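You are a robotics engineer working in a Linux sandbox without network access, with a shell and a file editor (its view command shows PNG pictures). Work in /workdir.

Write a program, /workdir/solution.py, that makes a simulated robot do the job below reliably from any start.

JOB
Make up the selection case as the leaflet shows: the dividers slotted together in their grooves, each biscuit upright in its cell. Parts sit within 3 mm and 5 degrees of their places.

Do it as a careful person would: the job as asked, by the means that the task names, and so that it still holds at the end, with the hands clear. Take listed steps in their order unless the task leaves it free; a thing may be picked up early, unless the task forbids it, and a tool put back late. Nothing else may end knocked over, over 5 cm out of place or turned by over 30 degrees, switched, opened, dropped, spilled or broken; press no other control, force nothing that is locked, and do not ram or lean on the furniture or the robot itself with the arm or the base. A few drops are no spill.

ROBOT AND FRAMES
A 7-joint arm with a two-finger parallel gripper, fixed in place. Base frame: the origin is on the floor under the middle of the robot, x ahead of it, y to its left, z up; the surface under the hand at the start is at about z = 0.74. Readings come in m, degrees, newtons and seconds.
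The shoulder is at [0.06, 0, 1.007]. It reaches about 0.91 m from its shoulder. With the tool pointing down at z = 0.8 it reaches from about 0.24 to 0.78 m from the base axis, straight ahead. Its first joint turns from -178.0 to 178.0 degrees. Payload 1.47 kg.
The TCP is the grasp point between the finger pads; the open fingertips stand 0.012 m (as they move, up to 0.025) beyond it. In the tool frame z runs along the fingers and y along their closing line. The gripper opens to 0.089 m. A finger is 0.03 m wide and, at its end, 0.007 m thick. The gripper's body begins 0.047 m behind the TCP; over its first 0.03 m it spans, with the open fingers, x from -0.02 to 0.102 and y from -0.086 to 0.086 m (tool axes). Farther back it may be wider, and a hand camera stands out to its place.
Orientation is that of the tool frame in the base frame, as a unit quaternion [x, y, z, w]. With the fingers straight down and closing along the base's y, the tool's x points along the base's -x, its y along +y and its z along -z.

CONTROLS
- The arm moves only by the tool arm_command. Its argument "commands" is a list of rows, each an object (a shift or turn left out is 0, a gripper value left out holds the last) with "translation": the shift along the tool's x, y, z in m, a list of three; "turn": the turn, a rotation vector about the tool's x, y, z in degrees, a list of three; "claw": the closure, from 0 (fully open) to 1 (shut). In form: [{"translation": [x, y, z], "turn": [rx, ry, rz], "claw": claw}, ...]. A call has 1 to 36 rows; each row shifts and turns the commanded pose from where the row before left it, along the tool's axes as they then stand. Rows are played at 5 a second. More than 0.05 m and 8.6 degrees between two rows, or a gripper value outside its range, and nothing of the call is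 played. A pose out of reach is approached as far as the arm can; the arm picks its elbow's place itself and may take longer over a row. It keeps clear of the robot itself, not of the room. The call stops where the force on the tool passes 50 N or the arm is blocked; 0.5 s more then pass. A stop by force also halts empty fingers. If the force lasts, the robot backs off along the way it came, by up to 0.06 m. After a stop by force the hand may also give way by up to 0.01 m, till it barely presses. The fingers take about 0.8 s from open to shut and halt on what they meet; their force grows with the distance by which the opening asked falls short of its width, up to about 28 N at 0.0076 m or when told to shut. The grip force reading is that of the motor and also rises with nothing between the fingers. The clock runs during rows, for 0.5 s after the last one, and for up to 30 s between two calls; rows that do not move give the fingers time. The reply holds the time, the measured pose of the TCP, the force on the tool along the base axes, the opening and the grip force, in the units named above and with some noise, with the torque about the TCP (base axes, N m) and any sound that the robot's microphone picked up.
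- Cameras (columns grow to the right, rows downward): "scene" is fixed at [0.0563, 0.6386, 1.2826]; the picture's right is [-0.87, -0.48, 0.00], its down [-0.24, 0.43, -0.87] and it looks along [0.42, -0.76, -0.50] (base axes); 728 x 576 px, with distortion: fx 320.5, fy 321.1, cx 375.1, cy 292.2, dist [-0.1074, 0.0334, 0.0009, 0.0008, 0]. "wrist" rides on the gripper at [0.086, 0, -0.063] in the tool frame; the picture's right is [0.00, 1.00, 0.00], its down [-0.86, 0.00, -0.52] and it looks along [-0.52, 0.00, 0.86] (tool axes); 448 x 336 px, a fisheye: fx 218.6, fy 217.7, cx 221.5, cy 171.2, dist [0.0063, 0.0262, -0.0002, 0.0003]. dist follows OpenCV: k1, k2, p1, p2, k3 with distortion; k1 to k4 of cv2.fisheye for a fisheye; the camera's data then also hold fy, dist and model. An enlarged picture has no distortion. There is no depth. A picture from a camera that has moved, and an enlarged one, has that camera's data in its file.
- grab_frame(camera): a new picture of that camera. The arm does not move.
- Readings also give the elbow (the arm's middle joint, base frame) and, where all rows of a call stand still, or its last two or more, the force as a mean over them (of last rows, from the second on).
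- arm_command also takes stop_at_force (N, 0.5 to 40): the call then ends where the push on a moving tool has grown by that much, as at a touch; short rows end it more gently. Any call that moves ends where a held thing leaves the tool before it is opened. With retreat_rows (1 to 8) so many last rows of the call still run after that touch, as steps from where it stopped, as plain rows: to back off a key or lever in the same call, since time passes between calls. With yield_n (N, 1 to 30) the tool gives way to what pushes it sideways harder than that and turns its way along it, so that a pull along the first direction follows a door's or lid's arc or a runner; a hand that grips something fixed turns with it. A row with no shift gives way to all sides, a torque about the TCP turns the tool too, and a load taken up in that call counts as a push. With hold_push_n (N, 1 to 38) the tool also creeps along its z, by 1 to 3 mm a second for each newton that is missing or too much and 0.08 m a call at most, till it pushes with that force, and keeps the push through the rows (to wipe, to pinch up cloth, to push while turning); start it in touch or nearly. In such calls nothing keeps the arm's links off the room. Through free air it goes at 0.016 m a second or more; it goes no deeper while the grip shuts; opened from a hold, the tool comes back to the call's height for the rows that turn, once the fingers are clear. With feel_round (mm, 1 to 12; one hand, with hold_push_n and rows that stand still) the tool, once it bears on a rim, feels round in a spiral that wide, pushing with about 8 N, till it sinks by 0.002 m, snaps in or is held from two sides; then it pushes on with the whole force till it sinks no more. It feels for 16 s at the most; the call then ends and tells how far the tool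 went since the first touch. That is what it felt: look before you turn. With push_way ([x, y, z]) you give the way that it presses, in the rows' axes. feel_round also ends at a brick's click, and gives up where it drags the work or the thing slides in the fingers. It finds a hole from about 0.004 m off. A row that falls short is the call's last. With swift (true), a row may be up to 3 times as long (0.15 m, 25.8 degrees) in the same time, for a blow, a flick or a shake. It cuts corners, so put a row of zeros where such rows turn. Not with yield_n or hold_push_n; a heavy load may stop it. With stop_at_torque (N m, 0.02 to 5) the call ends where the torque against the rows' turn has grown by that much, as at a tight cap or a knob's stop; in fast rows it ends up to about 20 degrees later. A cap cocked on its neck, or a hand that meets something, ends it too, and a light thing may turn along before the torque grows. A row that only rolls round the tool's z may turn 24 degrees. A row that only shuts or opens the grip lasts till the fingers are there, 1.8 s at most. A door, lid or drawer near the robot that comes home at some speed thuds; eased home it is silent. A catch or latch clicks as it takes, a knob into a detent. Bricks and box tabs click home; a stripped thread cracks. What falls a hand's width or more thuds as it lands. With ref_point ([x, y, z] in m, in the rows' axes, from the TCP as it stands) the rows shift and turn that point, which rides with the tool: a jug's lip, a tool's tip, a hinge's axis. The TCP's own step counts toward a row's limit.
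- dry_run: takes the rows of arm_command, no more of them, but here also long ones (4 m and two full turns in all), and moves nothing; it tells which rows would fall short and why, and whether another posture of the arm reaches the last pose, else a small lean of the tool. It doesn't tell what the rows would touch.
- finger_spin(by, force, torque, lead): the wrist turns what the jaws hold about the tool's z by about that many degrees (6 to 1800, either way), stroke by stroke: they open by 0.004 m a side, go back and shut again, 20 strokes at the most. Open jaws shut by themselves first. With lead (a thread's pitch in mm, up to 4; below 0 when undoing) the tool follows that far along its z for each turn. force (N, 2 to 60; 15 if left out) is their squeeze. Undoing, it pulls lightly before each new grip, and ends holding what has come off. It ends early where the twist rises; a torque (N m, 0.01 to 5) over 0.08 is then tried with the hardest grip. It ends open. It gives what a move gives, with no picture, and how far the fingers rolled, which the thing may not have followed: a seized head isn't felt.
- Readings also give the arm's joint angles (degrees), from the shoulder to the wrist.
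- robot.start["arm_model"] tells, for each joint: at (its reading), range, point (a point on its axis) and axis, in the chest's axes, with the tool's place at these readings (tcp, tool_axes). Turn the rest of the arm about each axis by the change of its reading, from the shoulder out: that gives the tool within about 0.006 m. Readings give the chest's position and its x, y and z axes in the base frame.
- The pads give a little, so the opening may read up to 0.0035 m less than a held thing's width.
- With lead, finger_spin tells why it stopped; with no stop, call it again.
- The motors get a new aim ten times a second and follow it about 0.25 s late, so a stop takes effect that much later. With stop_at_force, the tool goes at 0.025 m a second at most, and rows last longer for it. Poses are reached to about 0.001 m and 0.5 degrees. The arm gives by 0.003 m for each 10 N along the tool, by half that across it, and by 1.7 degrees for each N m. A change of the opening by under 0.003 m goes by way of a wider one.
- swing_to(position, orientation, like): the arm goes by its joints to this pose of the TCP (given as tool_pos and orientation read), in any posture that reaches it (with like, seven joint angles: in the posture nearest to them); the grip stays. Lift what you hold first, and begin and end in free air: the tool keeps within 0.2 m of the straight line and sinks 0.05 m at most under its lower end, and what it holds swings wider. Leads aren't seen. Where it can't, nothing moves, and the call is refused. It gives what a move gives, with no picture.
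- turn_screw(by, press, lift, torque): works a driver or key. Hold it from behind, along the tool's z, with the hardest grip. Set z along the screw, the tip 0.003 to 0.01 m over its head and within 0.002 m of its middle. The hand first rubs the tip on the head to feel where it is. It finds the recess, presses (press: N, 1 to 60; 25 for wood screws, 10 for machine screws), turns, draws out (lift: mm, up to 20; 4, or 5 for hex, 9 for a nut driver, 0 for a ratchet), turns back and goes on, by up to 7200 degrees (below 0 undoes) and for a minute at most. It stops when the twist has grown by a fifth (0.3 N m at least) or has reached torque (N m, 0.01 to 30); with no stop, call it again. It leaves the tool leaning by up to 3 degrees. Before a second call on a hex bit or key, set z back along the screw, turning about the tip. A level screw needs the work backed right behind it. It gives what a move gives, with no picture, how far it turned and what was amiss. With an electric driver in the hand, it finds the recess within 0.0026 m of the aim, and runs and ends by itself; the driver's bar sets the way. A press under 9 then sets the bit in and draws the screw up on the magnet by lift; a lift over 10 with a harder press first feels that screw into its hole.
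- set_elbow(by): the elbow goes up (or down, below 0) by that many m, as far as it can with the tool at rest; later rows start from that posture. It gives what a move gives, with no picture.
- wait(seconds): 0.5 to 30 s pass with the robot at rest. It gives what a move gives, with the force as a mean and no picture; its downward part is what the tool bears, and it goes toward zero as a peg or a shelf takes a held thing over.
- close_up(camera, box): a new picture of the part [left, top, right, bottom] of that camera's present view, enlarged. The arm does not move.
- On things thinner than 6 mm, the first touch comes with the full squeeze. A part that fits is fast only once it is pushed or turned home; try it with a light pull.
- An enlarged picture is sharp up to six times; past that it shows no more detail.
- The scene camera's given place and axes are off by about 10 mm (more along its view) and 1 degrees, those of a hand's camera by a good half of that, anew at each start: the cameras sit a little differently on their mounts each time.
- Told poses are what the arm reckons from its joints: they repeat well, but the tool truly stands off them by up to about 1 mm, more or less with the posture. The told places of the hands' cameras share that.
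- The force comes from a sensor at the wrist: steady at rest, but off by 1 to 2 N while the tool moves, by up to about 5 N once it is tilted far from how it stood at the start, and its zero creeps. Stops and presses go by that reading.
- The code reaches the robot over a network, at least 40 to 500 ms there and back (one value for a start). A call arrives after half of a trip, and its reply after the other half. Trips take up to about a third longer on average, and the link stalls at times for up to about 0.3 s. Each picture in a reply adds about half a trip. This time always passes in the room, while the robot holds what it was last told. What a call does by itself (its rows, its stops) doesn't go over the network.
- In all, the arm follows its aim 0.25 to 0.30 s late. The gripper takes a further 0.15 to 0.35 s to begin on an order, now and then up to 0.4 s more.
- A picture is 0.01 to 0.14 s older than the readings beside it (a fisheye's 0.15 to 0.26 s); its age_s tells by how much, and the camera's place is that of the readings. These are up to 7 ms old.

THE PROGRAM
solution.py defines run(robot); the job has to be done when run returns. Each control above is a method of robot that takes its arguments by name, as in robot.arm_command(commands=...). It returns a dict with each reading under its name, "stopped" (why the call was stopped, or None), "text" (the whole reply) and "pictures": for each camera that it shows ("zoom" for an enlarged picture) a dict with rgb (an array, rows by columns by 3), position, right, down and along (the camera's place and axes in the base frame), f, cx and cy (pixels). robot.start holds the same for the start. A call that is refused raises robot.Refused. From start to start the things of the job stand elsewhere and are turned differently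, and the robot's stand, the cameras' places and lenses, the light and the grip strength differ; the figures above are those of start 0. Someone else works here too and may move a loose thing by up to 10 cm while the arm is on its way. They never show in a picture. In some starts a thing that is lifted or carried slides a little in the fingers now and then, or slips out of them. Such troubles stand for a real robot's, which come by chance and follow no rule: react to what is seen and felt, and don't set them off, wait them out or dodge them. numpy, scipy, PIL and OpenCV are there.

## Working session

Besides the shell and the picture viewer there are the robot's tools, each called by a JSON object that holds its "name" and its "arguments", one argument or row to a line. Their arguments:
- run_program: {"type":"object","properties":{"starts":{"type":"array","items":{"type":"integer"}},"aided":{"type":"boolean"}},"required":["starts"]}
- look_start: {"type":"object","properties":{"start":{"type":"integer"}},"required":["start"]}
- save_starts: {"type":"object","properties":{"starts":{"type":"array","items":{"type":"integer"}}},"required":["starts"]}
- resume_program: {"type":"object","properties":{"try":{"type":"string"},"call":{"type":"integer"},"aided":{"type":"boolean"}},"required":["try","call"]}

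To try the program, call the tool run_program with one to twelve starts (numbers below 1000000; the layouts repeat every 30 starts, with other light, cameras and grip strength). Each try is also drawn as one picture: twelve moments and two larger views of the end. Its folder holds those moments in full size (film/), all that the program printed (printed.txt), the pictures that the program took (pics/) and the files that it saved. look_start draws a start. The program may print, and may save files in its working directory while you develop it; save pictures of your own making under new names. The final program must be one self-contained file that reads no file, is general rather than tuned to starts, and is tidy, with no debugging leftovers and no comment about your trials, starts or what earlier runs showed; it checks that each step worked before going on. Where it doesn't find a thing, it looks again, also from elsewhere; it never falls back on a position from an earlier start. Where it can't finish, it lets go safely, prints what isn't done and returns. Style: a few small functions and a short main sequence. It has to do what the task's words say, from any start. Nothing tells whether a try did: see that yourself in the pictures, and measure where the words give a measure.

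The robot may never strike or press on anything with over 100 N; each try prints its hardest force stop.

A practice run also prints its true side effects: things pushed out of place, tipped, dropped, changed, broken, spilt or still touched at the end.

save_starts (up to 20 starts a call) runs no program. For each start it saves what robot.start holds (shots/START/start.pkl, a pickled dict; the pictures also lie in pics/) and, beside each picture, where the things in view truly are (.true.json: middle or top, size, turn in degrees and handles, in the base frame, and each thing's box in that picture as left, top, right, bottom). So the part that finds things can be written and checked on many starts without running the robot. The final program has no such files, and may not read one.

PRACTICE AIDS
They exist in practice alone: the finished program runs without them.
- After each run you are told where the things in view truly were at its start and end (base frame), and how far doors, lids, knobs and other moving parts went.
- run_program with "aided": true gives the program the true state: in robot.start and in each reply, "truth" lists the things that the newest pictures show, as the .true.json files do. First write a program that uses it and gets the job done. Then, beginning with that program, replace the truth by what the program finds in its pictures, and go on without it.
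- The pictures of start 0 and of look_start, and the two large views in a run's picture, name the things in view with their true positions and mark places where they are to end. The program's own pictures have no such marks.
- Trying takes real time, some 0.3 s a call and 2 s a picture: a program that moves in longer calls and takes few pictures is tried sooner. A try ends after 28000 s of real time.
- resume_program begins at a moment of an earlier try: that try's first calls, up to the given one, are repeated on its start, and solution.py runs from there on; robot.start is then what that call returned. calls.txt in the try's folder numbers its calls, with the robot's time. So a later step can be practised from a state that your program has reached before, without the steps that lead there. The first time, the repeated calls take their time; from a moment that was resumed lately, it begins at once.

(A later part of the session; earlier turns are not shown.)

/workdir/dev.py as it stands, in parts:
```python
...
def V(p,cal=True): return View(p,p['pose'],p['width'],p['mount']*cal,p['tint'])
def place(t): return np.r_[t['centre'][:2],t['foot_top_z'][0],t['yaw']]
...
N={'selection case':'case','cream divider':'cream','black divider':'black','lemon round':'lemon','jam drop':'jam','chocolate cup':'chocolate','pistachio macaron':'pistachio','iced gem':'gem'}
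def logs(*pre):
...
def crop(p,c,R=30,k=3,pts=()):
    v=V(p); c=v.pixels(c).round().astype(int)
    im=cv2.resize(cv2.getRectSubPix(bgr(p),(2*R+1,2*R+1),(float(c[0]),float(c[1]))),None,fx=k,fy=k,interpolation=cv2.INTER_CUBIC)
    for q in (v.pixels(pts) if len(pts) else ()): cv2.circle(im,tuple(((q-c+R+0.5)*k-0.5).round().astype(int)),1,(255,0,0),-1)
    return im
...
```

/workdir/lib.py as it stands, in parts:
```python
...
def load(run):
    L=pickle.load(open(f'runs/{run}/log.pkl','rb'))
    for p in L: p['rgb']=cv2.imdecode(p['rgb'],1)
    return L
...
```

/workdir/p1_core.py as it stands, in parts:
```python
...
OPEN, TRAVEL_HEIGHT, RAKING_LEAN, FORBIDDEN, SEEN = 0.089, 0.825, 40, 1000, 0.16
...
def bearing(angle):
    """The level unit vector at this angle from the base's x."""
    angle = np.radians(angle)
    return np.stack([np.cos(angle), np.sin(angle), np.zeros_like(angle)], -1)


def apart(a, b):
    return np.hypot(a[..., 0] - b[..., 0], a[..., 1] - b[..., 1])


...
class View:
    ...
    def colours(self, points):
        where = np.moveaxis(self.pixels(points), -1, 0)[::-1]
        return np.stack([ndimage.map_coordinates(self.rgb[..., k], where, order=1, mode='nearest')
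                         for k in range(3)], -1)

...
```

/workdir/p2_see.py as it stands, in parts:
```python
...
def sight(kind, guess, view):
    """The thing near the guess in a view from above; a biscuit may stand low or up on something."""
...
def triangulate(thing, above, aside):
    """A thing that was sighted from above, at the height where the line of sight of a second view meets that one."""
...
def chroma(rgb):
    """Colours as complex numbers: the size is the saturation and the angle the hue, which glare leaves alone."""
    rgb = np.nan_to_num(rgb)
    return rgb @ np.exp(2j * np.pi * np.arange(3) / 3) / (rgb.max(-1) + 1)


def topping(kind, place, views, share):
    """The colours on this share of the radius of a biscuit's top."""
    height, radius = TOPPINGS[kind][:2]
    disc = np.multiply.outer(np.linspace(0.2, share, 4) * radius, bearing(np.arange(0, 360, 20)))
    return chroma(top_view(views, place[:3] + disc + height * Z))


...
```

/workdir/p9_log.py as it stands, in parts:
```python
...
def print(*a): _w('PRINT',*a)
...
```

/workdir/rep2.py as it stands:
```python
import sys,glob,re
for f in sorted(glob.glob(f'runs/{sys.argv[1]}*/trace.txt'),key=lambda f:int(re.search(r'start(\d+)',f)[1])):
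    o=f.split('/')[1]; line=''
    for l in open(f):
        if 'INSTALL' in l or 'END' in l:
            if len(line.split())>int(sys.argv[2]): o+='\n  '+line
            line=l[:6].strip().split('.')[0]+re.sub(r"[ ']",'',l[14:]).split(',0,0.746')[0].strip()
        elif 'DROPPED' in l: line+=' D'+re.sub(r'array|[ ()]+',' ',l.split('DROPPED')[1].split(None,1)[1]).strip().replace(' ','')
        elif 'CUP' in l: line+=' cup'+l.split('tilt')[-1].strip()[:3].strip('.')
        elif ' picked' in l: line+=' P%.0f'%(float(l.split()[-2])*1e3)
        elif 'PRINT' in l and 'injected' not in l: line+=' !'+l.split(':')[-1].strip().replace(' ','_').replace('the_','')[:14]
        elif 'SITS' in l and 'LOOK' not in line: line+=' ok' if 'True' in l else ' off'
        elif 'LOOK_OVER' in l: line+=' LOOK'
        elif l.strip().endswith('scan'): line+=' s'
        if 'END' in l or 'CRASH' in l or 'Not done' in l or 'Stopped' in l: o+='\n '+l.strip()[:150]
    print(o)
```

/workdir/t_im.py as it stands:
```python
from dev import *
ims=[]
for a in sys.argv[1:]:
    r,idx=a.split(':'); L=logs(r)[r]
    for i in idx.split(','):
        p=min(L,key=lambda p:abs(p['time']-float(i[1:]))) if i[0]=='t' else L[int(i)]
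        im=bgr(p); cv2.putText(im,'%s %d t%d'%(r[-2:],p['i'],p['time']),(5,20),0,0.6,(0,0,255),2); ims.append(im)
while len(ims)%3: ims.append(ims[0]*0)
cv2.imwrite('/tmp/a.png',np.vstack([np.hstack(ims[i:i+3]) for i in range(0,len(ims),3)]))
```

{"name": "run_program", "arguments": {
  "starts": [6018,535,536,537,538,539,540,541],
  "aided": true
}}

```text
start 6018: the program ran to its end; ended at 1703 s after 814 calls; force stops 0; side effects: none; picture: runs/060_start6018/film.png
truly, at the start (base frame, m): selection case middle [0.732, 0.205, 0.755], turned -2.0 degrees; cream divider middle [0.504, 0.419, 0.76], turned -61.0 degrees; cream divider middle [0.539, 0.438, 0.76], turned -61.0 degrees; black divider middle [0.574, 0.458, 0.76], turned -61.0 degrees; black divider middle [0.609, 0.477, 0.76], turned -61.0 degrees; iced gem middle [0.67, -0.129, 0.757], turned 1.0 degrees; chocolate cup middle [0.687, 0.013, 0.757], turned -65.0 degrees; pistachio macaron middle [0.463, -0.1, 0.754], turned 55.0 degrees; jam drop middle [0.487, -0.185, 0.754], turned -81.0 degrees; lemon round middle [0.732, -0.055, 0.757], turned 64.0 degrees; jam drop middle [0.667, -0.187, 0.754], turned 81.0 degrees; pistachio macaron middle [0.451, 0.059, 0.754], turned 164.0 degrees; chocolate cup middle [0.466, 0.187, 0.754], turned -15.0 degrees; iced gem middle [0.766, 0.018, 0.757], turned 26.0 degrees; baking tray middle [0.693, -0.052, 0.744], turned -90.0 degrees
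truly, at the end (base frame, m): selection case middle [0.732, 0.207, 0.755], turned -2.0 degrees; cream divider middle [0.733, 0.237, 0.758], turned -2.0 degrees; cream divider middle [0.731, 0.175, 0.758], turned -2.0 degrees; black divider middle [0.701, 0.207, 0.758], turned -92.0 degrees; black divider middle [0.763, 0.205, 0.758], turned -92.0 degrees; iced gem middle [0.795, 0.268, 0.759], turned 31.0 degrees; chocolate cup middle [0.734, 0.269, 0.759], turned -101.0 degrees; pistachio macaron middle [0.791, 0.143, 0.759], turned 74.0 degrees; jam drop middle [0.794, 0.204, 0.759], turned 163.0 degrees; lemon round middle [0.731, 0.208, 0.759], turned 49.0 degrees; jam drop middle [0.67, 0.209, 0.759], turned 76.0 degrees; pistachio macaron middle [0.671, 0.27, 0.759], turned 164.0 degrees; chocolate cup middle [0.73, 0.145, 0.76], turned -70.0 degrees; iced gem middle [0.667, 0.147, 0.759], turned 32.0 degrees; baking tray middle [0.694, -0.052, 0.744], turned -90.0 degrees

start 535: the program ran to its end; ended at 1725 s after 949 calls; force stops 0; side effects: none; picture: runs/060_start535/film.png
truly, at the start (base frame, m): selection case middle [0.558, 0.155, 0.755], turned 79.0 degrees; cream divider middle [0.412, 0.389, 0.76], turned -83.0 degrees; cream divider middle [0.452, 0.394, 0.76], turned -83.0 degrees; black divider middle [0.492, 0.399, 0.76], turned -83.0 degrees; black divider middle [0.531, 0.404, 0.76], turned -83.0 degrees; iced gem middle [0.822, -0.093, 0.754], turned 61.0 degrees; chocolate cup middle [0.619, -0.033, 0.757], turned 82.0 degrees; pistachio macaron middle [0.381, -0.109, 0.754], turned 65.0 degrees; jam drop middle [0.688, -0.033, 0.757], turned -17.0 degrees; lemon round middle [0.522, -0.183, 0.757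], turned -168.0 degrees; jam drop middle [0.424, -0.011, 0.754], turned 157.0 degrees; pistachio macaron middle [0.656, -0.169, 0.757], turned 66.0 degrees; chocolate cup middle [0.52, -0.102, 0.757], turned -11.0 degrees; iced gem middle [0.665, -0.101, 0.757], turned 88.0 degrees; divider rack middle [0.472, 0.397, 0.748], turned -83.0 degrees; fuse cap middle [0.528, 0.561, 0.751], turned 90.0 degrees
truly, at the end (base frame, m): selection case middle [0.544, 0.16, 0.755], turned 80.0 degrees; cream divider middle [0.513, 0.166, 0.758], turned -100.0 degrees; cream divider middle [0.575, 0.155, 0.758], turned -100.0 degrees; black divider middle [0.55, 0.191, 0.758], turned -11.0 degrees; black divider middle [0.538, 0.13, 0.758], turned -11.0 degrees; iced gem middle [0.822, -0.093, 0.754], turned 61.0 degrees; chocolate cup middle [0.484, 0.172, 0.759], turned 66.0 degrees; pistachio macaron middle [0.381, -0.109, 0.754], turned 65.0 degrees; jam drop middle [0.534, 0.099, 0.759], turned -20.0 degrees; lemon round middle [0.536, 0.171, 0.759], turned -112.0 degrees; jam drop middle [0.562, 0.146, 0.78], turned 48.0 degrees; pistachio macaron middle [0.667, -0.165, 0.757], turned 66.0 degrees; chocolate cup middle [0.572, -0.102, 0.757], turned 69.0 degrees; iced gem middle [0.675, -0.097, 0.757], turned 88.0 degrees; baking tray middle [0.6, -0.099, 0.744], turned -90.0 degrees

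start 536: the program ran to its end; ended at 1405 s after 731 calls; force stops 0; side effects: none; picture: runs/060_start536/film.png
truly, at the start (base frame, m): selection case middle [0.65, 0.018, 0.755], turned -89.0 degrees; cream divider middle [0.588, 0.242, 0.76], turned -83.0 degrees; cream divider middle [0.628, 0.246, 0.76], turned -83.0 degrees; black divider middle [0.667, 0.251, 0.76], turned -83.0 degrees; black divider middle [0.707, 0.256, 0.76], turned -83.0 degrees; iced gem middle [0.674, -0.172, 0.757], turned -78.0 degrees; chocolate cup middle [0.411, 0.039, 0.754], turned 117.0 degrees; pistachio macaron middle [0.572, -0.203, 0.757], turned 143.0 degrees; jam drop middle [0.411, -0.177, 0.754], turned 151.0 degrees; lemon round middle [0.682, -0.256, 0.757], turned 59.0 degrees; jam drop middle [0.431, -0.307, 0.754], turned -104.0 degrees; pistachio macaron middle [0.816, -0.283, 0.754], turned -163.0 degrees; chocolate cup middle [0.57, -0.285, 0.757], turned 58.0 degrees; iced gem middle [0.47, -0.059, 0.754], turned 15.0 degrees; divider rack middle [0.648, 0.249, 0.748], turned -83.0 degrees; selection leaflet middle [0.879, 0.059, 0.873], turned -89.0 degrees
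truly, at the end (base frame, m): selection case middle [0.649, 0.018, 0.755], turned -89.0 degrees; cream divider middle [0.617, 0.018, 0.758], turned -89.0 degrees; cream divider middle [0.68, 0.019, 0.758], turned -89.0 degrees; black divider middle [0.648, 0.049, 0.758], turned -179.0 degrees; black divider middle [0.649, -0.013, 0.758], turned 1.0 degrees; iced gem middle [0.712, -0.043, 0.759], turned 12.0 degrees; chocolate cup middle [0.711, 0.02, 0.759], turned 34.0 degrees; pistachio macaron middle [0.588, -0.043, 0.759], turned 156.0 degrees; jam drop middle [0.649, 0.08, 0.759], turned 23.0 degrees; lemon round middle [0.648, 0.018, 0.759], turned -179.0 degrees; jam drop middle [0.649, -0.045, 0.759], turned -96.0 degrees; pistachio macaron middle [0.71, 0.081, 0.759], turned -164.0 degrees; chocolate cup middle [0.588, 0.017, 0.759], turned 84.0 degrees; iced gem middle [0.586, 0.078, 0.759], turned 15.0 degrees; baking tray middle [0.652, -0.252, 0.744], turned -91.0 degrees; selection leaflet middle [0.879, 0.059, 0.873], turned -89.0 degrees

start 537: the program ran to its end; ended at 1920 s after 1079 calls; force stops 0; side effects: none; picture: runs/060_start537/film.png
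truly, at the start (base frame, m): selection case middle [0.618, 0.185, 0.755], turned -87.0 degrees; cream divider middle [0.485, 0.444, 0.76], turned -96.0 degrees; cream divider middle [0.524, 0.44, 0.76], turned -96.0 degrees; black divider middle [0.564, 0.436, 0.76], turned -96.0 degrees; black divider middle [0.604, 0.432, 0.76], turned -96.0 degrees; iced gem middle [0.609, -0.05, 0.757], turned -28.0 degrees; chocolate cup middle [0.516, -0.024, 0.757], turned -64.0 degrees; pistachio macaron middle [0.352, -0.127, 0.754], turned -171.0 degrees; jam drop middle [0.341, 0.129, 0.754], turned 37.0 degrees; lemon round middle [0.766, -0.069, 0.754], turned 74.0 degrees; jam drop middle [0.463, 0.214, 0.754], turned -65.0 degrees; pistachio macaron middle [0.433, 0.048, 0.754], turned -12.0 degrees; chocolate cup middle [0.66, -0.125, 0.757], turned -134.0 degrees; iced gem middle [0.677, -0.039, 0.757], turned 165.0 degrees; divider rack middle [0.544, 0.438, 0.748], turned -96.0 degrees; fuse cap middle [0.528, 0.611, 0.751], turned 90.0 degrees
truly, at the end (base frame, m): selection case middle [0.633, 0.186, 0.755], turned -87.0 degrees; cream divider middle [0.602, 0.185, 0.758], turned -87.0 degrees; cream divider middle [0.664, 0.188, 0.758], turned -87.0 degrees; black divider middle [0.635, 0.156, 0.758], turned -177.0 degrees; black divider middle [0.631, 0.218, 0.758], turned -177.0 degrees; iced gem middle [0.459, 0.18, 0.754], turned 20.0 degrees; chocolate cup middle [0.695, 0.189, 0.759], turned -55.0 degrees; jam drop middle [0.636, 0.124, 0.759], turned 38.0 degrees; lemon round middle [0.632, 0.186, 0.759], turned 128.0 degrees; jam drop middle [0.629, 0.247, 0.759], turned 15.0 degrees; pistachio macaron middle [0.575, 0.12, 0.759], turned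 -6.0 degrees; chocolate cup middle [0.579, 0.188, 0.759], turned -129.0 degrees; iced gem middle [0.567, 0.245, 0.759], turned 170.0 degrees; baking tray middle [0.593, -0.052, 0.744], turned -90.0 degrees

start 538: the program ran to its end; ended at 1127 s after 695 calls; force stops 0; side effects: none; picture: runs/060_start538/film.png
truly, at the start (base frame, m): selection case middle [0.587, 0.155, 0.755], turned -81.0 degrees; cream divider middle [0.461, 0.419, 0.76], turned -93.0 degrees; cream divider middle [0.501, 0.417, 0.76], turned -93.0 degrees; black divider middle [0.54, 0.415, 0.76], turned -93.0 degrees; black divider middle [0.58, 0.413, 0.76], turned -93.0 degrees; iced gem middle [0.777, -0.124, 0.754], turned -173.0 degrees; chocolate cup middle [0.622, -0.046, 0.757], turned 161.0 degrees; pistachio macaron middle [0.767, -0.227, 0.754], turned -73.0 degrees; jam drop middle [0.402, -0.156, 0.754], turned -52.0 degrees; lemon round middle [0.528, -0.18, 0.757], turned -25.0 degrees; jam drop middle [0.421, 0.174, 0.754], turned 147.0 degrees; pistachio macaron middle [0.371, 0.054, 0.754], turned 158.0 degrees; chocolate cup middle [0.531, -0.09, 0.757], turned -12.0 degrees; iced gem middle [0.657, -0.151, 0.757], turned 99.0 degrees; divider rack middle [0.521, 0.416, 0.748], turned -93.0 degrees
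truly, at the end (base frame, m): selection case middle [0.588, 0.155, 0.755], turned -82.0 degrees; cream divider middle [0.557, 0.15, 0.758], turned -82.0 degrees; cream divider middle [0.619, 0.16, 0.758], turned -82.0 degrees; black divider middle [0.583, 0.186, 0.758], turned -171.0 degrees; black divider middle [0.592, 0.125, 0.758], turned -172.0 degrees; iced gem middle [0.657, 0.103, 0.759], turned -149.0 degrees; chocolate cup middle [0.527, 0.146, 0.759], turned 171.0 degrees; pistachio macaron middle [0.536, 0.084, 0.759], turned -68.0 degrees; jam drop middle [0.58, 0.217, 0.759], turned -49.0 degrees; lemon round middle [0.587, 0.155, 0.759], turned -25.0 degrees; jam drop middle [0.598, 0.093, 0.759], turned -130.0 degrees; pistachio macaron middle [0.64, 0.226, 0.759], turned 168.0 degrees; chocolate cup middle [0.65, 0.165, 0.759], turned -126.0 degrees; iced gem middle [0.517, 0.208, 0.759], turned 171.0 degrees; baking tray middle [0.608, -0.09, 0.744], turned -91.0 degrees

start 539: the program ran to its end; ended at 1216 s after 708 calls; force stops 0; side effects: none; picture: runs/060_start539/film.png
truly, at the start (base frame, m): selection case middle [0.609, 0.113, 0.755], turned -94.0 degrees; cream divider middle [0.554, 0.348, 0.76], turned -85.0 degrees; cream divider middle [0.594, 0.351, 0.76], turned -85.0 degrees; black divider middle [0.634, 0.355, 0.76], turned -85.0 degrees; black divider middle [0.674, 0.358, 0.76], turned -85.0 degrees; iced gem middle [0.675, -0.067, 0.757], turned 84.0 degrees; chocolate cup middle [0.775, -0.235, 0.754], turned 151.0 degrees; pistachio macaron middle [0.626, -0.285, 0.754], turned -2.0 degrees; jam drop middle [0.37, -0.133, 0.754], turned -56.0 degrees; lemon round middle [0.704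, -0.288, 0.754], turned -100.0 degrees; jam drop middle [0.524, -0.126, 0.757], turned 73.0 degrees; pistachio macaron middle [0.651, -0.21, 0.757], turned 178.0 degrees; chocolate cup middle [0.367, 0.058, 0.754], turned -66.0 degrees; iced gem middle [0.595, -0.089, 0.757], turned 89.0 degrees; baking tray middle [0.593, -0.152, 0.744], turned -90.0 degrees; selection leaflet middle [0.855, 0.059, 0.873], turned -90.0 degrees
truly, at the end (base frame, m): selection case middle [0.608, 0.113, 0.755], turned -94.0 degrees; cream divider middle [0.577, 0.116, 0.758], turned -94.0 degrees; cream divider middle [0.639, 0.111, 0.758], turned -94.0 degrees; black divider middle [0.605, 0.083, 0.758], turned -4.0 degrees; black divider middle [0.61, 0.144, 0.758], turned -4.0 degrees; iced gem middle [0.551, 0.179, 0.759], turned 76.0 degrees; chocolate cup middle [0.669, 0.109, 0.759], turned 44.0 degrees; pistachio macaron middle [0.54, 0.057, 0.759], turned 39.0 degrees; jam drop middle [0.603, 0.051, 0.759], turned -63.0 degrees; lemon round middle [0.607, 0.114, 0.759], turned -108.0 degrees; jam drop middle [0.612, 0.175, 0.759], turned 72.0 degrees; pistachio macaron middle [0.674, 0.17, 0.759], turned -96.0 degrees; chocolate cup middle [0.545, 0.119, 0.759], turned -71.0 degrees; iced gem middle [0.664, 0.047, 0.759], turned 5.0 degrees; baking tray middle [0.599, -0.154, 0.744], turned -86.0 degrees; selection leaflet middle [0.855, 0.059, 0.873], turned -90.0 degrees

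start 540: the program ran to its end; ended at 1249 s after 750 calls; force stops 0; side effects: none; picture: runs/060_start540/film.png
truly, at the start (base frame, m): selection case middle [0.597, 0.047, 0.755], turned -98.0 degrees; cream divider middle [0.568, 0.287, 0.76], turned -66.0 degrees; cream divider middle [0.605, 0.303, 0.76], turned -66.0 degrees; black divider middle [0.641, 0.319, 0.76], turned -66.0 degrees; black divider middle [0.678, 0.335, 0.76], turned -66.0 degrees; iced gem middle [0.652, -0.277, 0.757], turned 69.0 degrees; chocolate cup middle [0.36, 0.091, 0.754], turned -144.0 degrees; pistachio macaron middle [0.786, -0.192, 0.754], turned 39.0 degrees; jam drop middle [0.329, -0.243, 0.754], turned 66.0 degrees; lemon round middle [0.82, -0.29, 0.754], turned -80.0 degrees; jam drop middle [0.529, -0.131, 0.757], turned -56.0 degrees; pistachio macaron middle [0.687, -0.13, 0.757], turned -33.0 degrees; chocolate cup middle [0.402, -0.166, 0.754], turned 4.0 degrees; iced gem middle [0.412, -0.012, 0.754], turned 157.0 degrees; baking tray middle [0.593, -0.202, 0.744], turned -90.0 degrees
truly, at the end (base frame, m): selection case middle [0.599, 0.052, 0.755], turned -99.0 degrees; cream divider middle [0.568, 0.057, 0.758], turned -99.0 degrees; cream divider middle [0.63, 0.046, 0.758], turned -99.0 degrees; black divider middle [0.604, 0.082, 0.758], turned -9.0 degrees; black divider middle [0.594, 0.021, 0.758], turned -9.0 degrees; iced gem middle [0.65, -0.018, 0.759], turned 69.0 degrees; chocolate cup middle [0.661, 0.043, 0.759], turned 115.0 degrees; pistachio macaron middle [0.67, 0.103, 0.759], turned 33.0 degrees; jam drop middle [0.59, -0.008, 0.759], turned 49.0 degrees; lemon round middle [0.599, 0.052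, 0.759], turned 48.0 degrees; jam drop middle [0.61, 0.114, 0.759], turned -66.0 degrees; pistachio macaron middle [0.528, 0.0, 0.759], turned -48.0 degrees; chocolate cup middle [0.539, 0.062, 0.759], turned 25.0 degrees; iced gem middle [0.548, 0.123, 0.759], turned 138.0 degrees; baking tray middle [0.588, -0.202, 0.744], turned -90.0 degrees

start 541: the program ran to its end; ended at 1198 s after 631 calls; force stops 0; side effects: none; picture: runs/060_start541/film.png
truly, at the start (base frame, m): selection case middle [0.594, 0.262, 0.755], turned -94.0 degrees; cream divider middle [0.533, 0.494, 0.76], turned -97.0 degrees; cream divider middle [0.572, 0.489, 0.76], turned -97.0 degrees; black divider middle [0.612, 0.484, 0.76], turned -97.0 degrees; black divider middle [0.652, 0.48, 0.76], turned -97.0 degrees; iced gem middle [0.428, 0.309, 0.754], turned 7.0 degrees; chocolate cup middle [0.356, 0.217, 0.754], turned -145.0 degrees; pistachio macaron middle [0.508, 0.075, 0.757], turned 169.0 degrees; jam drop middle [0.587, -0.146, 0.754], turned -158.0 degrees; lemon round middle [0.729, -0.124, 0.754], turned 49.0 degrees; jam drop middle [0.374, 0.059, 0.754], turned -135.0 degrees; pistachio macaron middle [0.764, -0.036, 0.754], turned 180.0 degrees; chocolate cup middle [0.434, -0.073, 0.754], turned -74.0 degrees; iced gem middle [0.607, 0.052, 0.757], turned 152.0 degrees; baking tray middle [0.593, -0.002, 0.744], turned -90.0 degrees; selection leaflet middle [0.834, 0.222, 0.873], turned -92.0 degrees
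truly, at the end (base frame, m): selection case middle [0.594, 0.262, 0.755], turned -94.0 degrees; cream divider middle [0.563, 0.264, 0.758], turned -94.0 degrees; cream divider middle [0.625, 0.26, 0.758], turned -94.0 degrees; black divider middle [0.592, 0.231, 0.758], turned 176.0 degrees; black divider middle [0.596, 0.293, 0.758], turned 176.0 degrees; iced gem middle [0.537, 0.328, 0.759], turned 5.0 degrees; chocolate cup middle [0.533, 0.266, 0.759], turned -61.0 degrees; pistachio macaron middle [0.529, 0.204, 0.759], turned 161.0 degrees; jam drop middle [0.597, 0.324, 0.759], turned -163.0 degrees; lemon round middle [0.594, 0.263, 0.759], turned 47.0 degrees; jam drop middle [0.59, 0.199, 0.759], turned -142.0 degrees; chocolate cup middle [0.656, 0.259, 0.759], turned -127.0 degrees; iced gem middle [0.653, 0.195, 0.759], turned 120.0 degrees; baking tray middle [0.602, -0.003, 0.744], turned -92.0 degrees
```

```bash
cd /workdir && grep -c DROPPED runs/060*/trace.txt | sed 's/.*://' | tr '\n' ' '; python3 rep2.py 060 12 | sed 's/!felt/f/g; s/!held_thing_lef/SLIP/g; s/!fingers_did_no/EMPTY/g' | cut -c1-260
```

```text
5 9 9 9 9 9 9 9 060_start535
  472(jam,1,0 P40 D[-16.,-14.],34,38 s s s SLIP s s s f0 f0 f0 f0 f0 f0 f0 !it_is_not_to_b
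 1722.0 PRINT Stopped: too many attempts
 1724.3 PRINT Not done: jam biscuit for place (1, 0), chocolate biscuit for place (0, -1), pistachio biscuit for place (-1, 1), pistachio biscuit for p
  986(chocolate,0,-1 P39 D[-51.,-63.],82,19 s cup82 f1 P38 SLIP s cup83 f1 P38 cup180 P40 cup105 P40 P40 !something_is_i s f0 P40 !something_is_i s f0 P40 !something_is_i s f0 P40 !something_is_i s f0 P40 !something_is_i s f0 P40 !something_is_i s P40 !somethi
 1724.3 END [  0.8   0.6   0.8   0.8  13.6   0.8  75.6   1.6 123.2 237.  378.8 375.5 202. ] tilt 140.0 cpu 159
060_start536
 1404.0 END [1.1 0.5 0.5 0.5 1.  1.5 1.1 1.  0.9 2.1 0.1 0.9 0.1] tilt 0.0 cpu 78
060_start537
 1915.8 PRINT Stopped: too many attempts
 1919.7 PRINT Not done: chocolate biscuit for place (0, 1), gem biscuit for place (-1, -1)
  1447(chocolate,0,1 s f1 SLIP s off EMPTY s off EMPTY s off EMPTY s off EMPTY s off EMPTY s off EMPTY s off EMPTY s off EMPTY s off EMPTY s off EMPTY s off P34 !too_many_attem !chocolate_bisc
 1919.7 END [  0.6   0.4   1.1   1.    1.    0.3   1.2   9.5   0.3   1.1   0.7   0.9 176.2] tilt 0.0 cpu 146
060_start538
  605(chocolate,0,-1 P38 D[0.,62.],0,13 s cup82 f1 P37 cup180 P40 cup105 P39 P40 ok
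 1127.1 END [0.7 0.7 0.7 0.8 1.  1.5 0.9 0.5 1.5 1.2 1.2 1.  1.3] tilt 1.0 cpu 70
060_start539
  675(pistachio,1,-1 P40 D[-74.,-60.],82,19 s cup82 f1 P38 cup180 P40 cup105 P39 P40 ok
  950(gem,-1,-1 s cup82 P36 D[-138.,20.],67,16 s cup67 P29 cup82 P39 cup180 P40 cup105 P39 P40 ok LOOK !1215.6_PRINT_T
 1215.6 END [0.8 0.2 0.2 1.2 1.4 0.7 0.4 2.  0.9 2.4 0.6 0.6 1.5] tilt 0.0 cpu 70
060_start540
  504(chocolate,0,1 P40 D[-78.,120.],82,13 s f0 cup82 P40 cup179 P38 cup104 P39 P39 ok
  1084(gem,-1,-1 P40 D[-71.,-61.],134,21 s cup134 f1 P39 cup82 P39 P39 ok LOOK !1249.3_PRINT_T
 1249.3 END [0.4 1.2 0.6 0.4 0.  1.4 1.5 1.3 1.  0.5 0.5 0.5 1.1] tilt 180.0 cpu 80
060_start541
  997(gem,-1,-1 s cup155 P39 D[-192.,3.],180,11 s cup180 P40 cup105 P39 P39 ok LOOK !1197.3_PRINT_T
 1197.3 END [0.2 0.2 0.2 0.2 1.  1.2 1.3 0.9 1.3 1.3 2.7 0.6 1.7] tilt 0.0 cpu 75
060_start6018
  202(lemon,0,0 P40 D[-8.,-52.],125,21 s cup125 f1 P39 cup180 P39 cup105 P38 P39 ok
  734(chocolate,0,-1 P39 D[16.,15.],33,38 s s s f0 f0 cup33 f0 f0 f0 !it_is_not_to_b
 1702.3 END [1.  1.  0.9 1.1 1.4 0.2 0.8 0.2 0.2 1.6 0.8 1.6 0.9] tilt 1.0 cpu 88
```

```bash
cd /workdir && grep -n "tilt 1[78][0-9]" runs/060_start540/trace.txt | cut -c1-140 | grep -v CUP; python3 rep2.py 060_start540 2 | cut -c1-200; python3 rep2.py 060_start537 2 | sed 's/!felt/f/g; s/!held_thing_lef/SLIP/g; s/!fingers_did_no/EMPTY/g' | cut -c1-160 | tail -7; awk '$1>1447 && $1<1570' runs/060_start537/trace.txt | grep -v "measure\|loose" | sed 's/  */ /g' | cut -c1-150
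```

```text
80: 254.0   sight 43 lemon [ 0.6398 -0.2115  0.755   0.    ] s0.42 err [-0.2  2.5 11. ] dyaw -0.0 tilt 180
81: 255.9   tri 44 lemon [ 0.6407 -0.2136  0.7449  0.    ] s0.28 err [0.7 0.4 0.9] dyaw -0.0 tilt 180
82: 257.5   sight 45 lemon [ 0.6394 -0.209   0.755   0.    ] s0.41 err [-0.6  5.  11. ] dyaw -0.0 tilt 180
83: 259.3   tri 46 lemon [ 0.6398 -0.2118  0.7499  0.    ] s0.30 err [-0.2  2.2  5.9] dyaw -0.0 tilt 180
84: 261.4   sight 47 lemon [ 0.6402 -0.2137  0.742   0.    ] s0.50 err [ 0.2  0.3 -2. ] dyaw -0.0 tilt 180
85: 263.2   tri 48 lemon [ 0.6401 -0.2139  0.7451  0.    ] s0.43 err [0.1 0.1 1.1] dyaw -0.0 tilt 180
86: 271.8   sight 49 lemon [ 0.6376 -0.2186  0.755   0.    ] s0.31 err [-2.4 -4.6 11. ] dyaw -0.0 tilt 180
87: 273.7   tri 50 lemon [ 0.6399 -0.214   0.7466  0.    ] s0.30 err [-0.1  0.   2.6] dyaw -0.0 tilt 180
93: 299.5   sight 53 lemon [0.5974 0.0479 0.746  0.    ] s0.54 err [0.4 0.9 0. ] dyaw -0.0 tilt 180
95: 301.2   tri 54 lemon [0.5975 0.0474 0.7487 0.    ] s0.38 err [0.5 0.4 2.7] dyaw -0.0 tilt 180
171: 597.2   sight 98 chocolate [  0.5664  -0.1695   0.74   115.    ] s0.00 err [ 3.4 -1.5 -4. ] dyaw 0.0 tilt 179
352:1246.6   measure 181 look_over lemon [ 0.5997  0.052   0.746  80.65  ] s0.40 err [0.7 0.  0. ] dyaw 0.0 tilt 180
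371:1249.3 END [0.4 1.2 0.6 0.4 0.  1.4 1.5 1.3 1.  0.5 0.5 0.5 1.1] tilt 180.0 cpu 80
060_start540
  25(cream,0,0.5 P4 ok
  65(cream,0,-0.5 P4 ok
  98(black,0.5,0,90,0.746) P4 ok
  130(black,-0.5,0,90,0.746) P4 ok
  163(lemon,0,0 !fingers_did_no s P40 D[-252.,-77.],180,11 s P37 ok
  301(jam,-1,0 P40 D[-98.,73.],0,37 s P40 ok
  382(jam,1,0 s !felt0 P39 D[7.,25.],11,39 s P39 ok
  504(chocolate,0,1 P40 D[-78.,120.],82,13 s !felt0 cup82 P40 cup179 P38 cup104 P39 P39 ok
  695(chocolate,0,-1 P40 D[-58.,-71.],133,21 s cup133 !felt1 P39 cup82 P39 P39 ok
  849(pistachio,-1,1 P39 D[-85.,-35.],0,37 s P40 ok
  917(pistachio,1,-1 P40 D[-114.,-122.],27,14 s P39 off P36 ok
  1014(gem,1,1 P40 D[-7.,65.],0,40 s P40 ok
  1084(gem,-1,-1 P40 D[-71.,-61.],134,21 s cup134 !felt1 P39 cup82 P39 P39 ok LOOK !1249.3_PRINT_T
 1249.3 END [0.4 1.2 0.6 0.4 0.  1.4 1.5 1.3 1.  0.5 0.5 0.5 1.1] tilt 180.0 cpu 80
  1052(gem,1,1 P40 D[-15.,78.],35,39 s P40 ok
  1140(gem,-1,-1 s s s f0 !it_is_not_to_b
  1254(gem,-1,-1 s s SLIP s D[63.,62.],0,13 s s s f0 !it_is_not_to_b LOOK
 1915.8 PRINT Stopped: too many attempts
 1919.7 PRINT Not done: chocolate biscuit for place (0, 1), gem biscuit for place (-1, -1)
  1447(chocolate,0,1 s f1 SLIP s off EMPTY s off EMPTY s off EMPTY s off EMPTY s off EMPTY s off EMPTY s off EMPTY s off EMPTY s off EMPTY s off EMPTY s off P34
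 1919.7 END [  0.6   0.4   1.1   1.    1.    0.3   1.2   9.5   0.3   1.1   0.7   0.9 176.2] tilt 0.0 cpu 146
1451.4 sight 243 chocolate [ 0.5578 0.1806 0.746 92.95 ] s0.00 err [ 0.8 -0.4 0. ] dyaw 0.0 tilt 0
1453.5 sight 244 chocolate [0.5574 0.1806 0.746 0. ] s0.14 err [ 0.4 -0.4 0. ] dyaw -0.0 tilt 0
1455.6 sight 245 chocolate [0.5577 0.1807 0.746 0. ] s0.07 err [ 0.7 -0.3 0. ] dyaw -0.0 tilt 0
1455.6 scan
1474.9 UNWIND [ 0.5 -0.05 1.03 90.07 14.86 -0.09] [-88.3, -13.7, 67.8, 111.5, 26.9, 80.7, -117.8]
1483.5 sight 250 chocolate [0.558 0.181 0.742 0. ] s0.00 err [ 1. 0. -4.] dyaw -0.0 tilt 0
1485.6 sight 251 chocolate [0.558 0.1915 0.77 0. ] s-0.00 err [ 1. 10.5 24. ] dyaw -0.0 tilt 0
1487.6 sight 252 chocolate [0.558 0.181 0.742 0. ] s0.00 err [ 1. 0. -4.] dyaw -0.0 tilt 0
1496.1 sight 253 chocolate [ 0.5517 0.173 0.742 45. ] s0.00 err [-5.3 -8. -4. ] dyaw -0.0 tilt 0
1501.9 lower [ 1.1 0.6 58.3] [0.2, -0.2, 0.5]
1503.3 PRINT FELT: felt1
1512.3 lower [-1. -0.1 13.4] [-1.4, -0.2, 0.3]
1517.0 lower [-1.4 -0. 8.8] [-3.3, -0.6, 1.6]
1521.4 STOP stopped in row 5: the held thing left the tool; the commanded pose is now the me [0.5587, 0.1795, 0.8209] 0.0328
1523.2 scan
1548.7 sight 258 chocolate [0.5746 0.1866 0.742 0. ] s0.24 err [ 0.6 -0.4 -4. ] dyaw -0.0 tilt 0
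1551.0 tri 259 chocolate [0.5748 0.1863 0.7461 0. ] s0.24 err [ 0.8 -0.7 0.1] dyaw -0.0 tilt 0
1551.0 SITS False chocolate [ 3.6 -5.5 0.1] s0.24
1557.4 lower [ 0.3 -3. 20.6] [-0.2, -0.4, -0.1]
1559.4 PRINT chocolate biscuit for place (0, 1): the fingers did not get hold of it
1559.4 scan
```

```bash
cd /workdir && python3 t_im.py 060_start540:49,50,54 060_start537:243,250,258,259,t1300,t1440; awk '$1>1140 && $1<1447' runs/060_start537/trace.txt | grep -v "measure\|SITS True" | sed 's/  */ /g' | cut -c1-170 | head -60
```

```text
1140.7 tri 170 gem [0.5549 0.2432 0.7463 0. ] s0.31 err [0.9 0.2 0.3] dyaw 0.0 tilt 0
1140.7 INSTALL ('gem', -1, -1, 0, 0.746)
1140.7 scan
1152.8 loose gem(0.53,0.15)0.46
1160.4 sight 175 gem [0.5351 0.1534 0.742 0. ] s0.14 err [ -7.9 -10.6 -17. ] dyaw -0.0 tilt 34
1162.4 sight 176 gem [0.5389 0.1574 0.77 0. ] s0.13 err [-4.1 -6.6 11. ] dyaw -0.0 tilt 34
1164.4 sight 177 gem [0.5385 0.1605 0.755 0. ] s0.24 err [-4.5 -3.5 -4. ] dyaw -0.0 tilt 34
1166.7 tri 178 gem [0.5391 0.1601 0.7747 0. ] s0.15 err [-3.9 -3.9 15.7] dyaw -0.0 tilt 34
1166.7 scan
1179.6 loose gem(0.54,0.17)0.50
1185.7 sight 183 gem [0.5328 0.1548 0.742 0. ] s0.11 err [-10.2 -9.2 -17. ] dyaw -0.0 tilt 34
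1187.8 sight 184 gem [0.5251 0.1579 0.742 0. ] s0.09 err [-17.9 -6.1 -17. ] dyaw -0.0 tilt 34
1189.8 sight 185 gem [0.5399 0.1588 0.755 0. ] s0.20 err [-3.1 -5.2 -4. ] dyaw -0.0 tilt 34
1194.0 tri 186 gem [0.5388 0.16 0.7718 0. ] s0.15 err [-4.2 -4. 12.8] dyaw -0.0 tilt 34
1194.0 scan
1210.1 loose gem(0.54,0.16)0.50
1218.7 sight 191 gem [ 0.6849 0.1249 0.746 93. ] s0.00 err [141.9 -39.1 -13. ] dyaw 0.0 tilt 34
1227.9 lower [-0.3 0.2 2.2] [-0.1, -0.1, 0.4]
1229.5 PRINT FELT: felt0
1233.6 sight 192 gem [0.5379 0.1617 0.755 0. ] s0.20 err [-5.1 -2.3 -4. ] dyaw -0.0 tilt 34
1237.8 tri 193 gem [0.5376 0.1585 0.74 0. ] s0.10 err [ -5.4 -5.5 -19. ] dyaw -0.0 tilt 34
1242.1 sight 194 gem [0.5384 0.1651 0.755 0. ] s0.22 err [-4.6 1.1 -4. ] dyaw -0.0 tilt 34
1246.3 tri 195 gem [0.5388 0.1592 0.7779 0. ] s0.12 err [-4.2 -4.8 18.9] dyaw -0.0 tilt 34
1250.7 sight 196 gem [0.5365 0.158 0.755 0. ] s0.25 err [-6.5 -6. -4. ] dyaw -0.0 tilt 34
1254.9 tri 197 gem [0.5375 0.1599 0.7725 0. ] s0.13 err [-5.5 -4.1 13.5] dyaw -0.0 tilt 34
1254.9 PRINT gem biscuit for place (-1, -1): it is not to be found within reach
1254.9 INSTALL ('gem', -1, -1, 0, 0.746)
1254.9 scan
1268.2 loose gem(0.53,0.15)0.48
1274.1 sight 202 gem [0.5386 0.1507 0.742 0. ] s0.17 err [ -4.4 -13.3 -17. ] dyaw -0.0 tilt 34
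1276.3 tri 203 gem [0.5384 0.1598 0.7758 0. ] s0.11 err [-4.6 -4.2 16.8] dyaw -0.0 tilt 34
1278.4 sight 204 gem [0.536 0.1534 0.755 0. ] s0.13 err [ -7. -10.6 -4. ] dyaw -0.0 tilt 34
1280.4 sight 205 gem [0.539 0.1607 0.755 0. ] s0.25 err [-4. -3.3 -4. ] dyaw -0.0 tilt 34
1284.7 tri 206 gem [0.5395 0.1595 0.7808 0. ] s0.10 err [-3.5 -4.5 21.8] dyaw -0.0 tilt 34
1284.7 scan
1298.0 loose gem(0.54,0.17)0.49
1304.1 sight 211 gem [0.5339 0.1534 0.742 0. ] s0.10 err [ -9.1 -10.6 -17. ] dyaw -0.0 tilt 34
1306.1 sight 212 gem [0.5367 0.1581 0.77 0. ] s0.08 err [-6.3 -5.9 11. ] dyaw -0.0 tilt 34
1308.1 sight 213 gem [0.5397 0.1593 0.755 0. ] s0.23 err [-3.3 -4.7 -4. ] dyaw -0.0 tilt 34
1312.4 tri 214 gem [0.5388 0.1605 0.7717 0. ] s0.18 err [-4.2 -3.5 12.7] dyaw -0.0 tilt 34
1320.9 lower [ 0.3 -0.4 -0.3] [-0.1, 0.1, 0.0]
1323.6 STOP stopped in row 3: the held thing left the tool; the commanded pose is now the me [0.5391, 0.1608, 0.8222] 0.0343
1325.4 scan
1330.4 DROPPED 9 (array([63., 62.]), 0, 13)
1330.4 PRINT gem biscuit for place (-1, -1): injected drop
1330.4 scan
1347.6 UNWIND [ 0.5 -0.05 1.03 89.92 14.94 0.01] [-89.7, -14.5, 68.9, 111.6, 27.6, 80.8, -118.2]
1350.1 loose gem(0.53,0.16)0.50
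1357.0 sight 220 gem [0.5335 0.1567 0.742 0. ] s0.15 err [ -9.5 -9.3 -19. ] dyaw -0.0 tilt 30
1359.0 sight 221 gem [0.5267 0.1607 0.742 0. ] s0.12 err [-16.3 -5.3 -19. ] dyaw -0.0 tilt 30
1361.0 sight 222 gem [0.5403 0.1608 0.755 0. ] s0.22 err [-2.7 -5.2 -6. ] dyaw -0.0 tilt 30
1363.3 tri 223 gem [0.5393 0.1623 0.7757 0. ] s0.14 err [-3.7 -3.7 14.7] dyaw -0.0 tilt 30
1363.3 scan
1376.5 loose gem(0.54,0.17)0.50
1382.6 sight 228 gem [0.534 0.1557 0.742 0. ] s0.14 err [ -9. -10.3 -19. ] dyaw -0.0 tilt 30
1384.6 sight 229 gem [0.5324 0.1603 0.755 0. ] s0.12 err [-10.6 -5.7 -6. ] dyaw -0.0 tilt 30
1386.6 sight 230 gem [0.54 0.1612 0.755 0. ] s0.24 err [-3. -4.8 -6. ] dyaw -0.0 tilt 30
1388.9 tri 231 gem [0.5392 0.1618 0.7752 0. ] s0.14 err [-3.8 -4.2 14.2] dyaw -0.0 tilt 30
1388.9 scan
1402.2 loose gem(0.54,0.16)0.52
```

View /tmp/a.png

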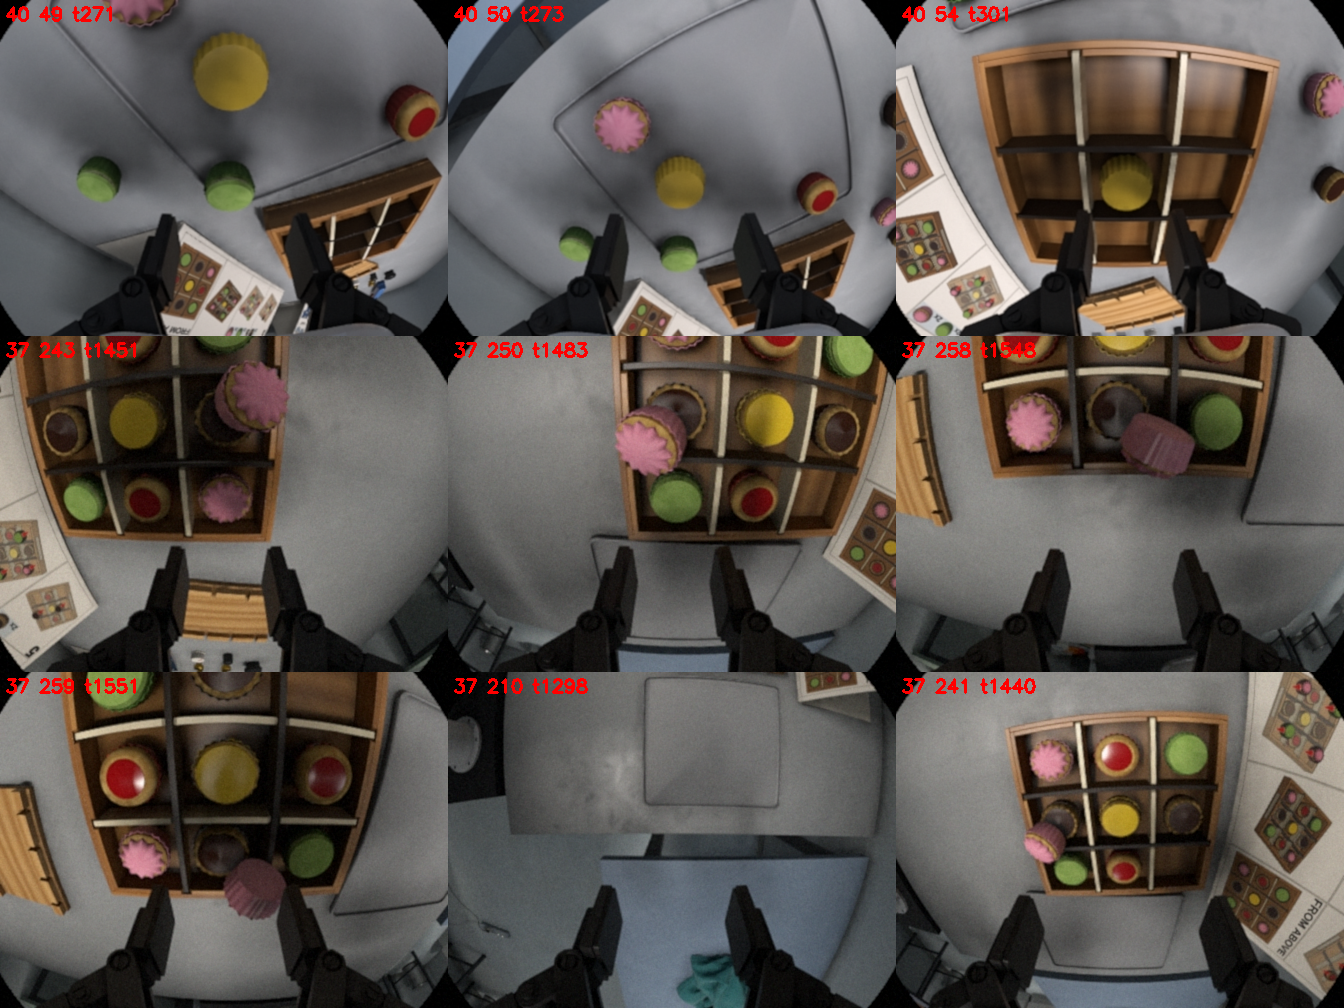

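```bash
cd /workdir && cat > t_l2.py <<'EOF'
from dev import *
import glob
R=[]
for d in sorted(glob.glob('runs/0[3456][0-9]_*/log.pkl')):
    r=d.split('/')[1]; L=logs(r)[r]
    for i,p in enumerate(L[:-1]):
        n=L[i+1]
        if 'approach' not in p['tag'] or 'approach' not in n['tag'] or n['time']-p['time']>5: continue
        v=V(p); a=V(n); T=[t for t in p['truth'] if N.get(t['name'])=='lemon' and apart(place(t),v.eye)<0.05 and 0.06<apart(place(t),a.eye)<0.13]
        if not T or p['part'][0]!='lemon': continue
        t=T[0]; s=sight('lemon',place(t),v)
        if s.score<SEEN: continue
        th=triangulate(s,v,a)
        if th.score>=SEEN: R.append(dict(r=r,i=i,tilt=t['tilt'],th=th[:],p={k:x for k,x in p.items() if k!='truth'},n={k:x for k,x in n.items() if k!='truth'}))
pickle.dump(R,open('lem2.pkl','wb')); print(len(R),sum(o['tilt']>100 for o in R))
EOF
python3 t_l2.py; cat > t_l3.py <<'EOF'
from dev import *
R=pickle.load(open('lem2.pkl','rb')); rows=[]
for o in R:
    a=V(o['n']); pl=o['th'][1]; x,y,_=a.eye-pl[:3]; b=np.degrees(np.arctan2(y,x))
    front=0.019*bearing(b+np.arange(-30,31,3)); fl=chroma(a.colours(pl[:3]+front+np.multiply.outer(np.linspace(0.019,0.024,6),[Z]))).mean()
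    ch=fl/topping('lemon',pl,[a],0.6).mean(); o['m']=np.angle(ch,deg=True)+15*abs(ch)
U=sorted([o for o in R if o['tilt']<20],key=lambda o:-o['m']); D=sorted([o for o in R if o['tilt']>100],key=lambda o:o['m'])
print('up',np.percentile([o['m'] for o in U],[0,50,90,97,99,100]),'down',[round(o['m'],1) for o in D])
ims=[]
for o in U[:14]+D[:14]:
    im=crop(o['n'],o['th'][1][:3]+0.02*Z,R=40,k=2); im=(255*(im/im.max())**.8).astype(np.uint8); cv2.putText(im,'%d %.1f %.3f'%(o['tilt'],o['m'],o['th'][1][2]),(2,12),0,0.45,(0,0,255),1); ims.append(im)
while len(ims)%7: ims.append(ims[0]*0)
cv2.imwrite('/tmp/a.png',np.vstack([np.hstack(ims[i:i+7]) for i in range(0,len(ims),7)]))
EOF
python3 t_l3.py
```

```text
339 24
up [-1.09  4.09  7.98 12.15 13.34 13.87] down [np.float64(2.0), np.float64(7.4), np.float64(14.1), np.float64(14.7), np.float64(14.7), np.float64(14.8), np.float64(15.3), np.float64(15.6), np.float64(15.9), np.float64(16.0), np.float64(17.0), np.float64(17.0), np.float64(17.2), np.float64(17.6), np.float64(18.5), np.float64(18.5), np.float64(19.3), np.float64(20.0), np.float64(20.1), np.float64(20.3), np.float64(21.2), np.float64(21.5), np.float64(21.5), np.float64(26.3)]
```

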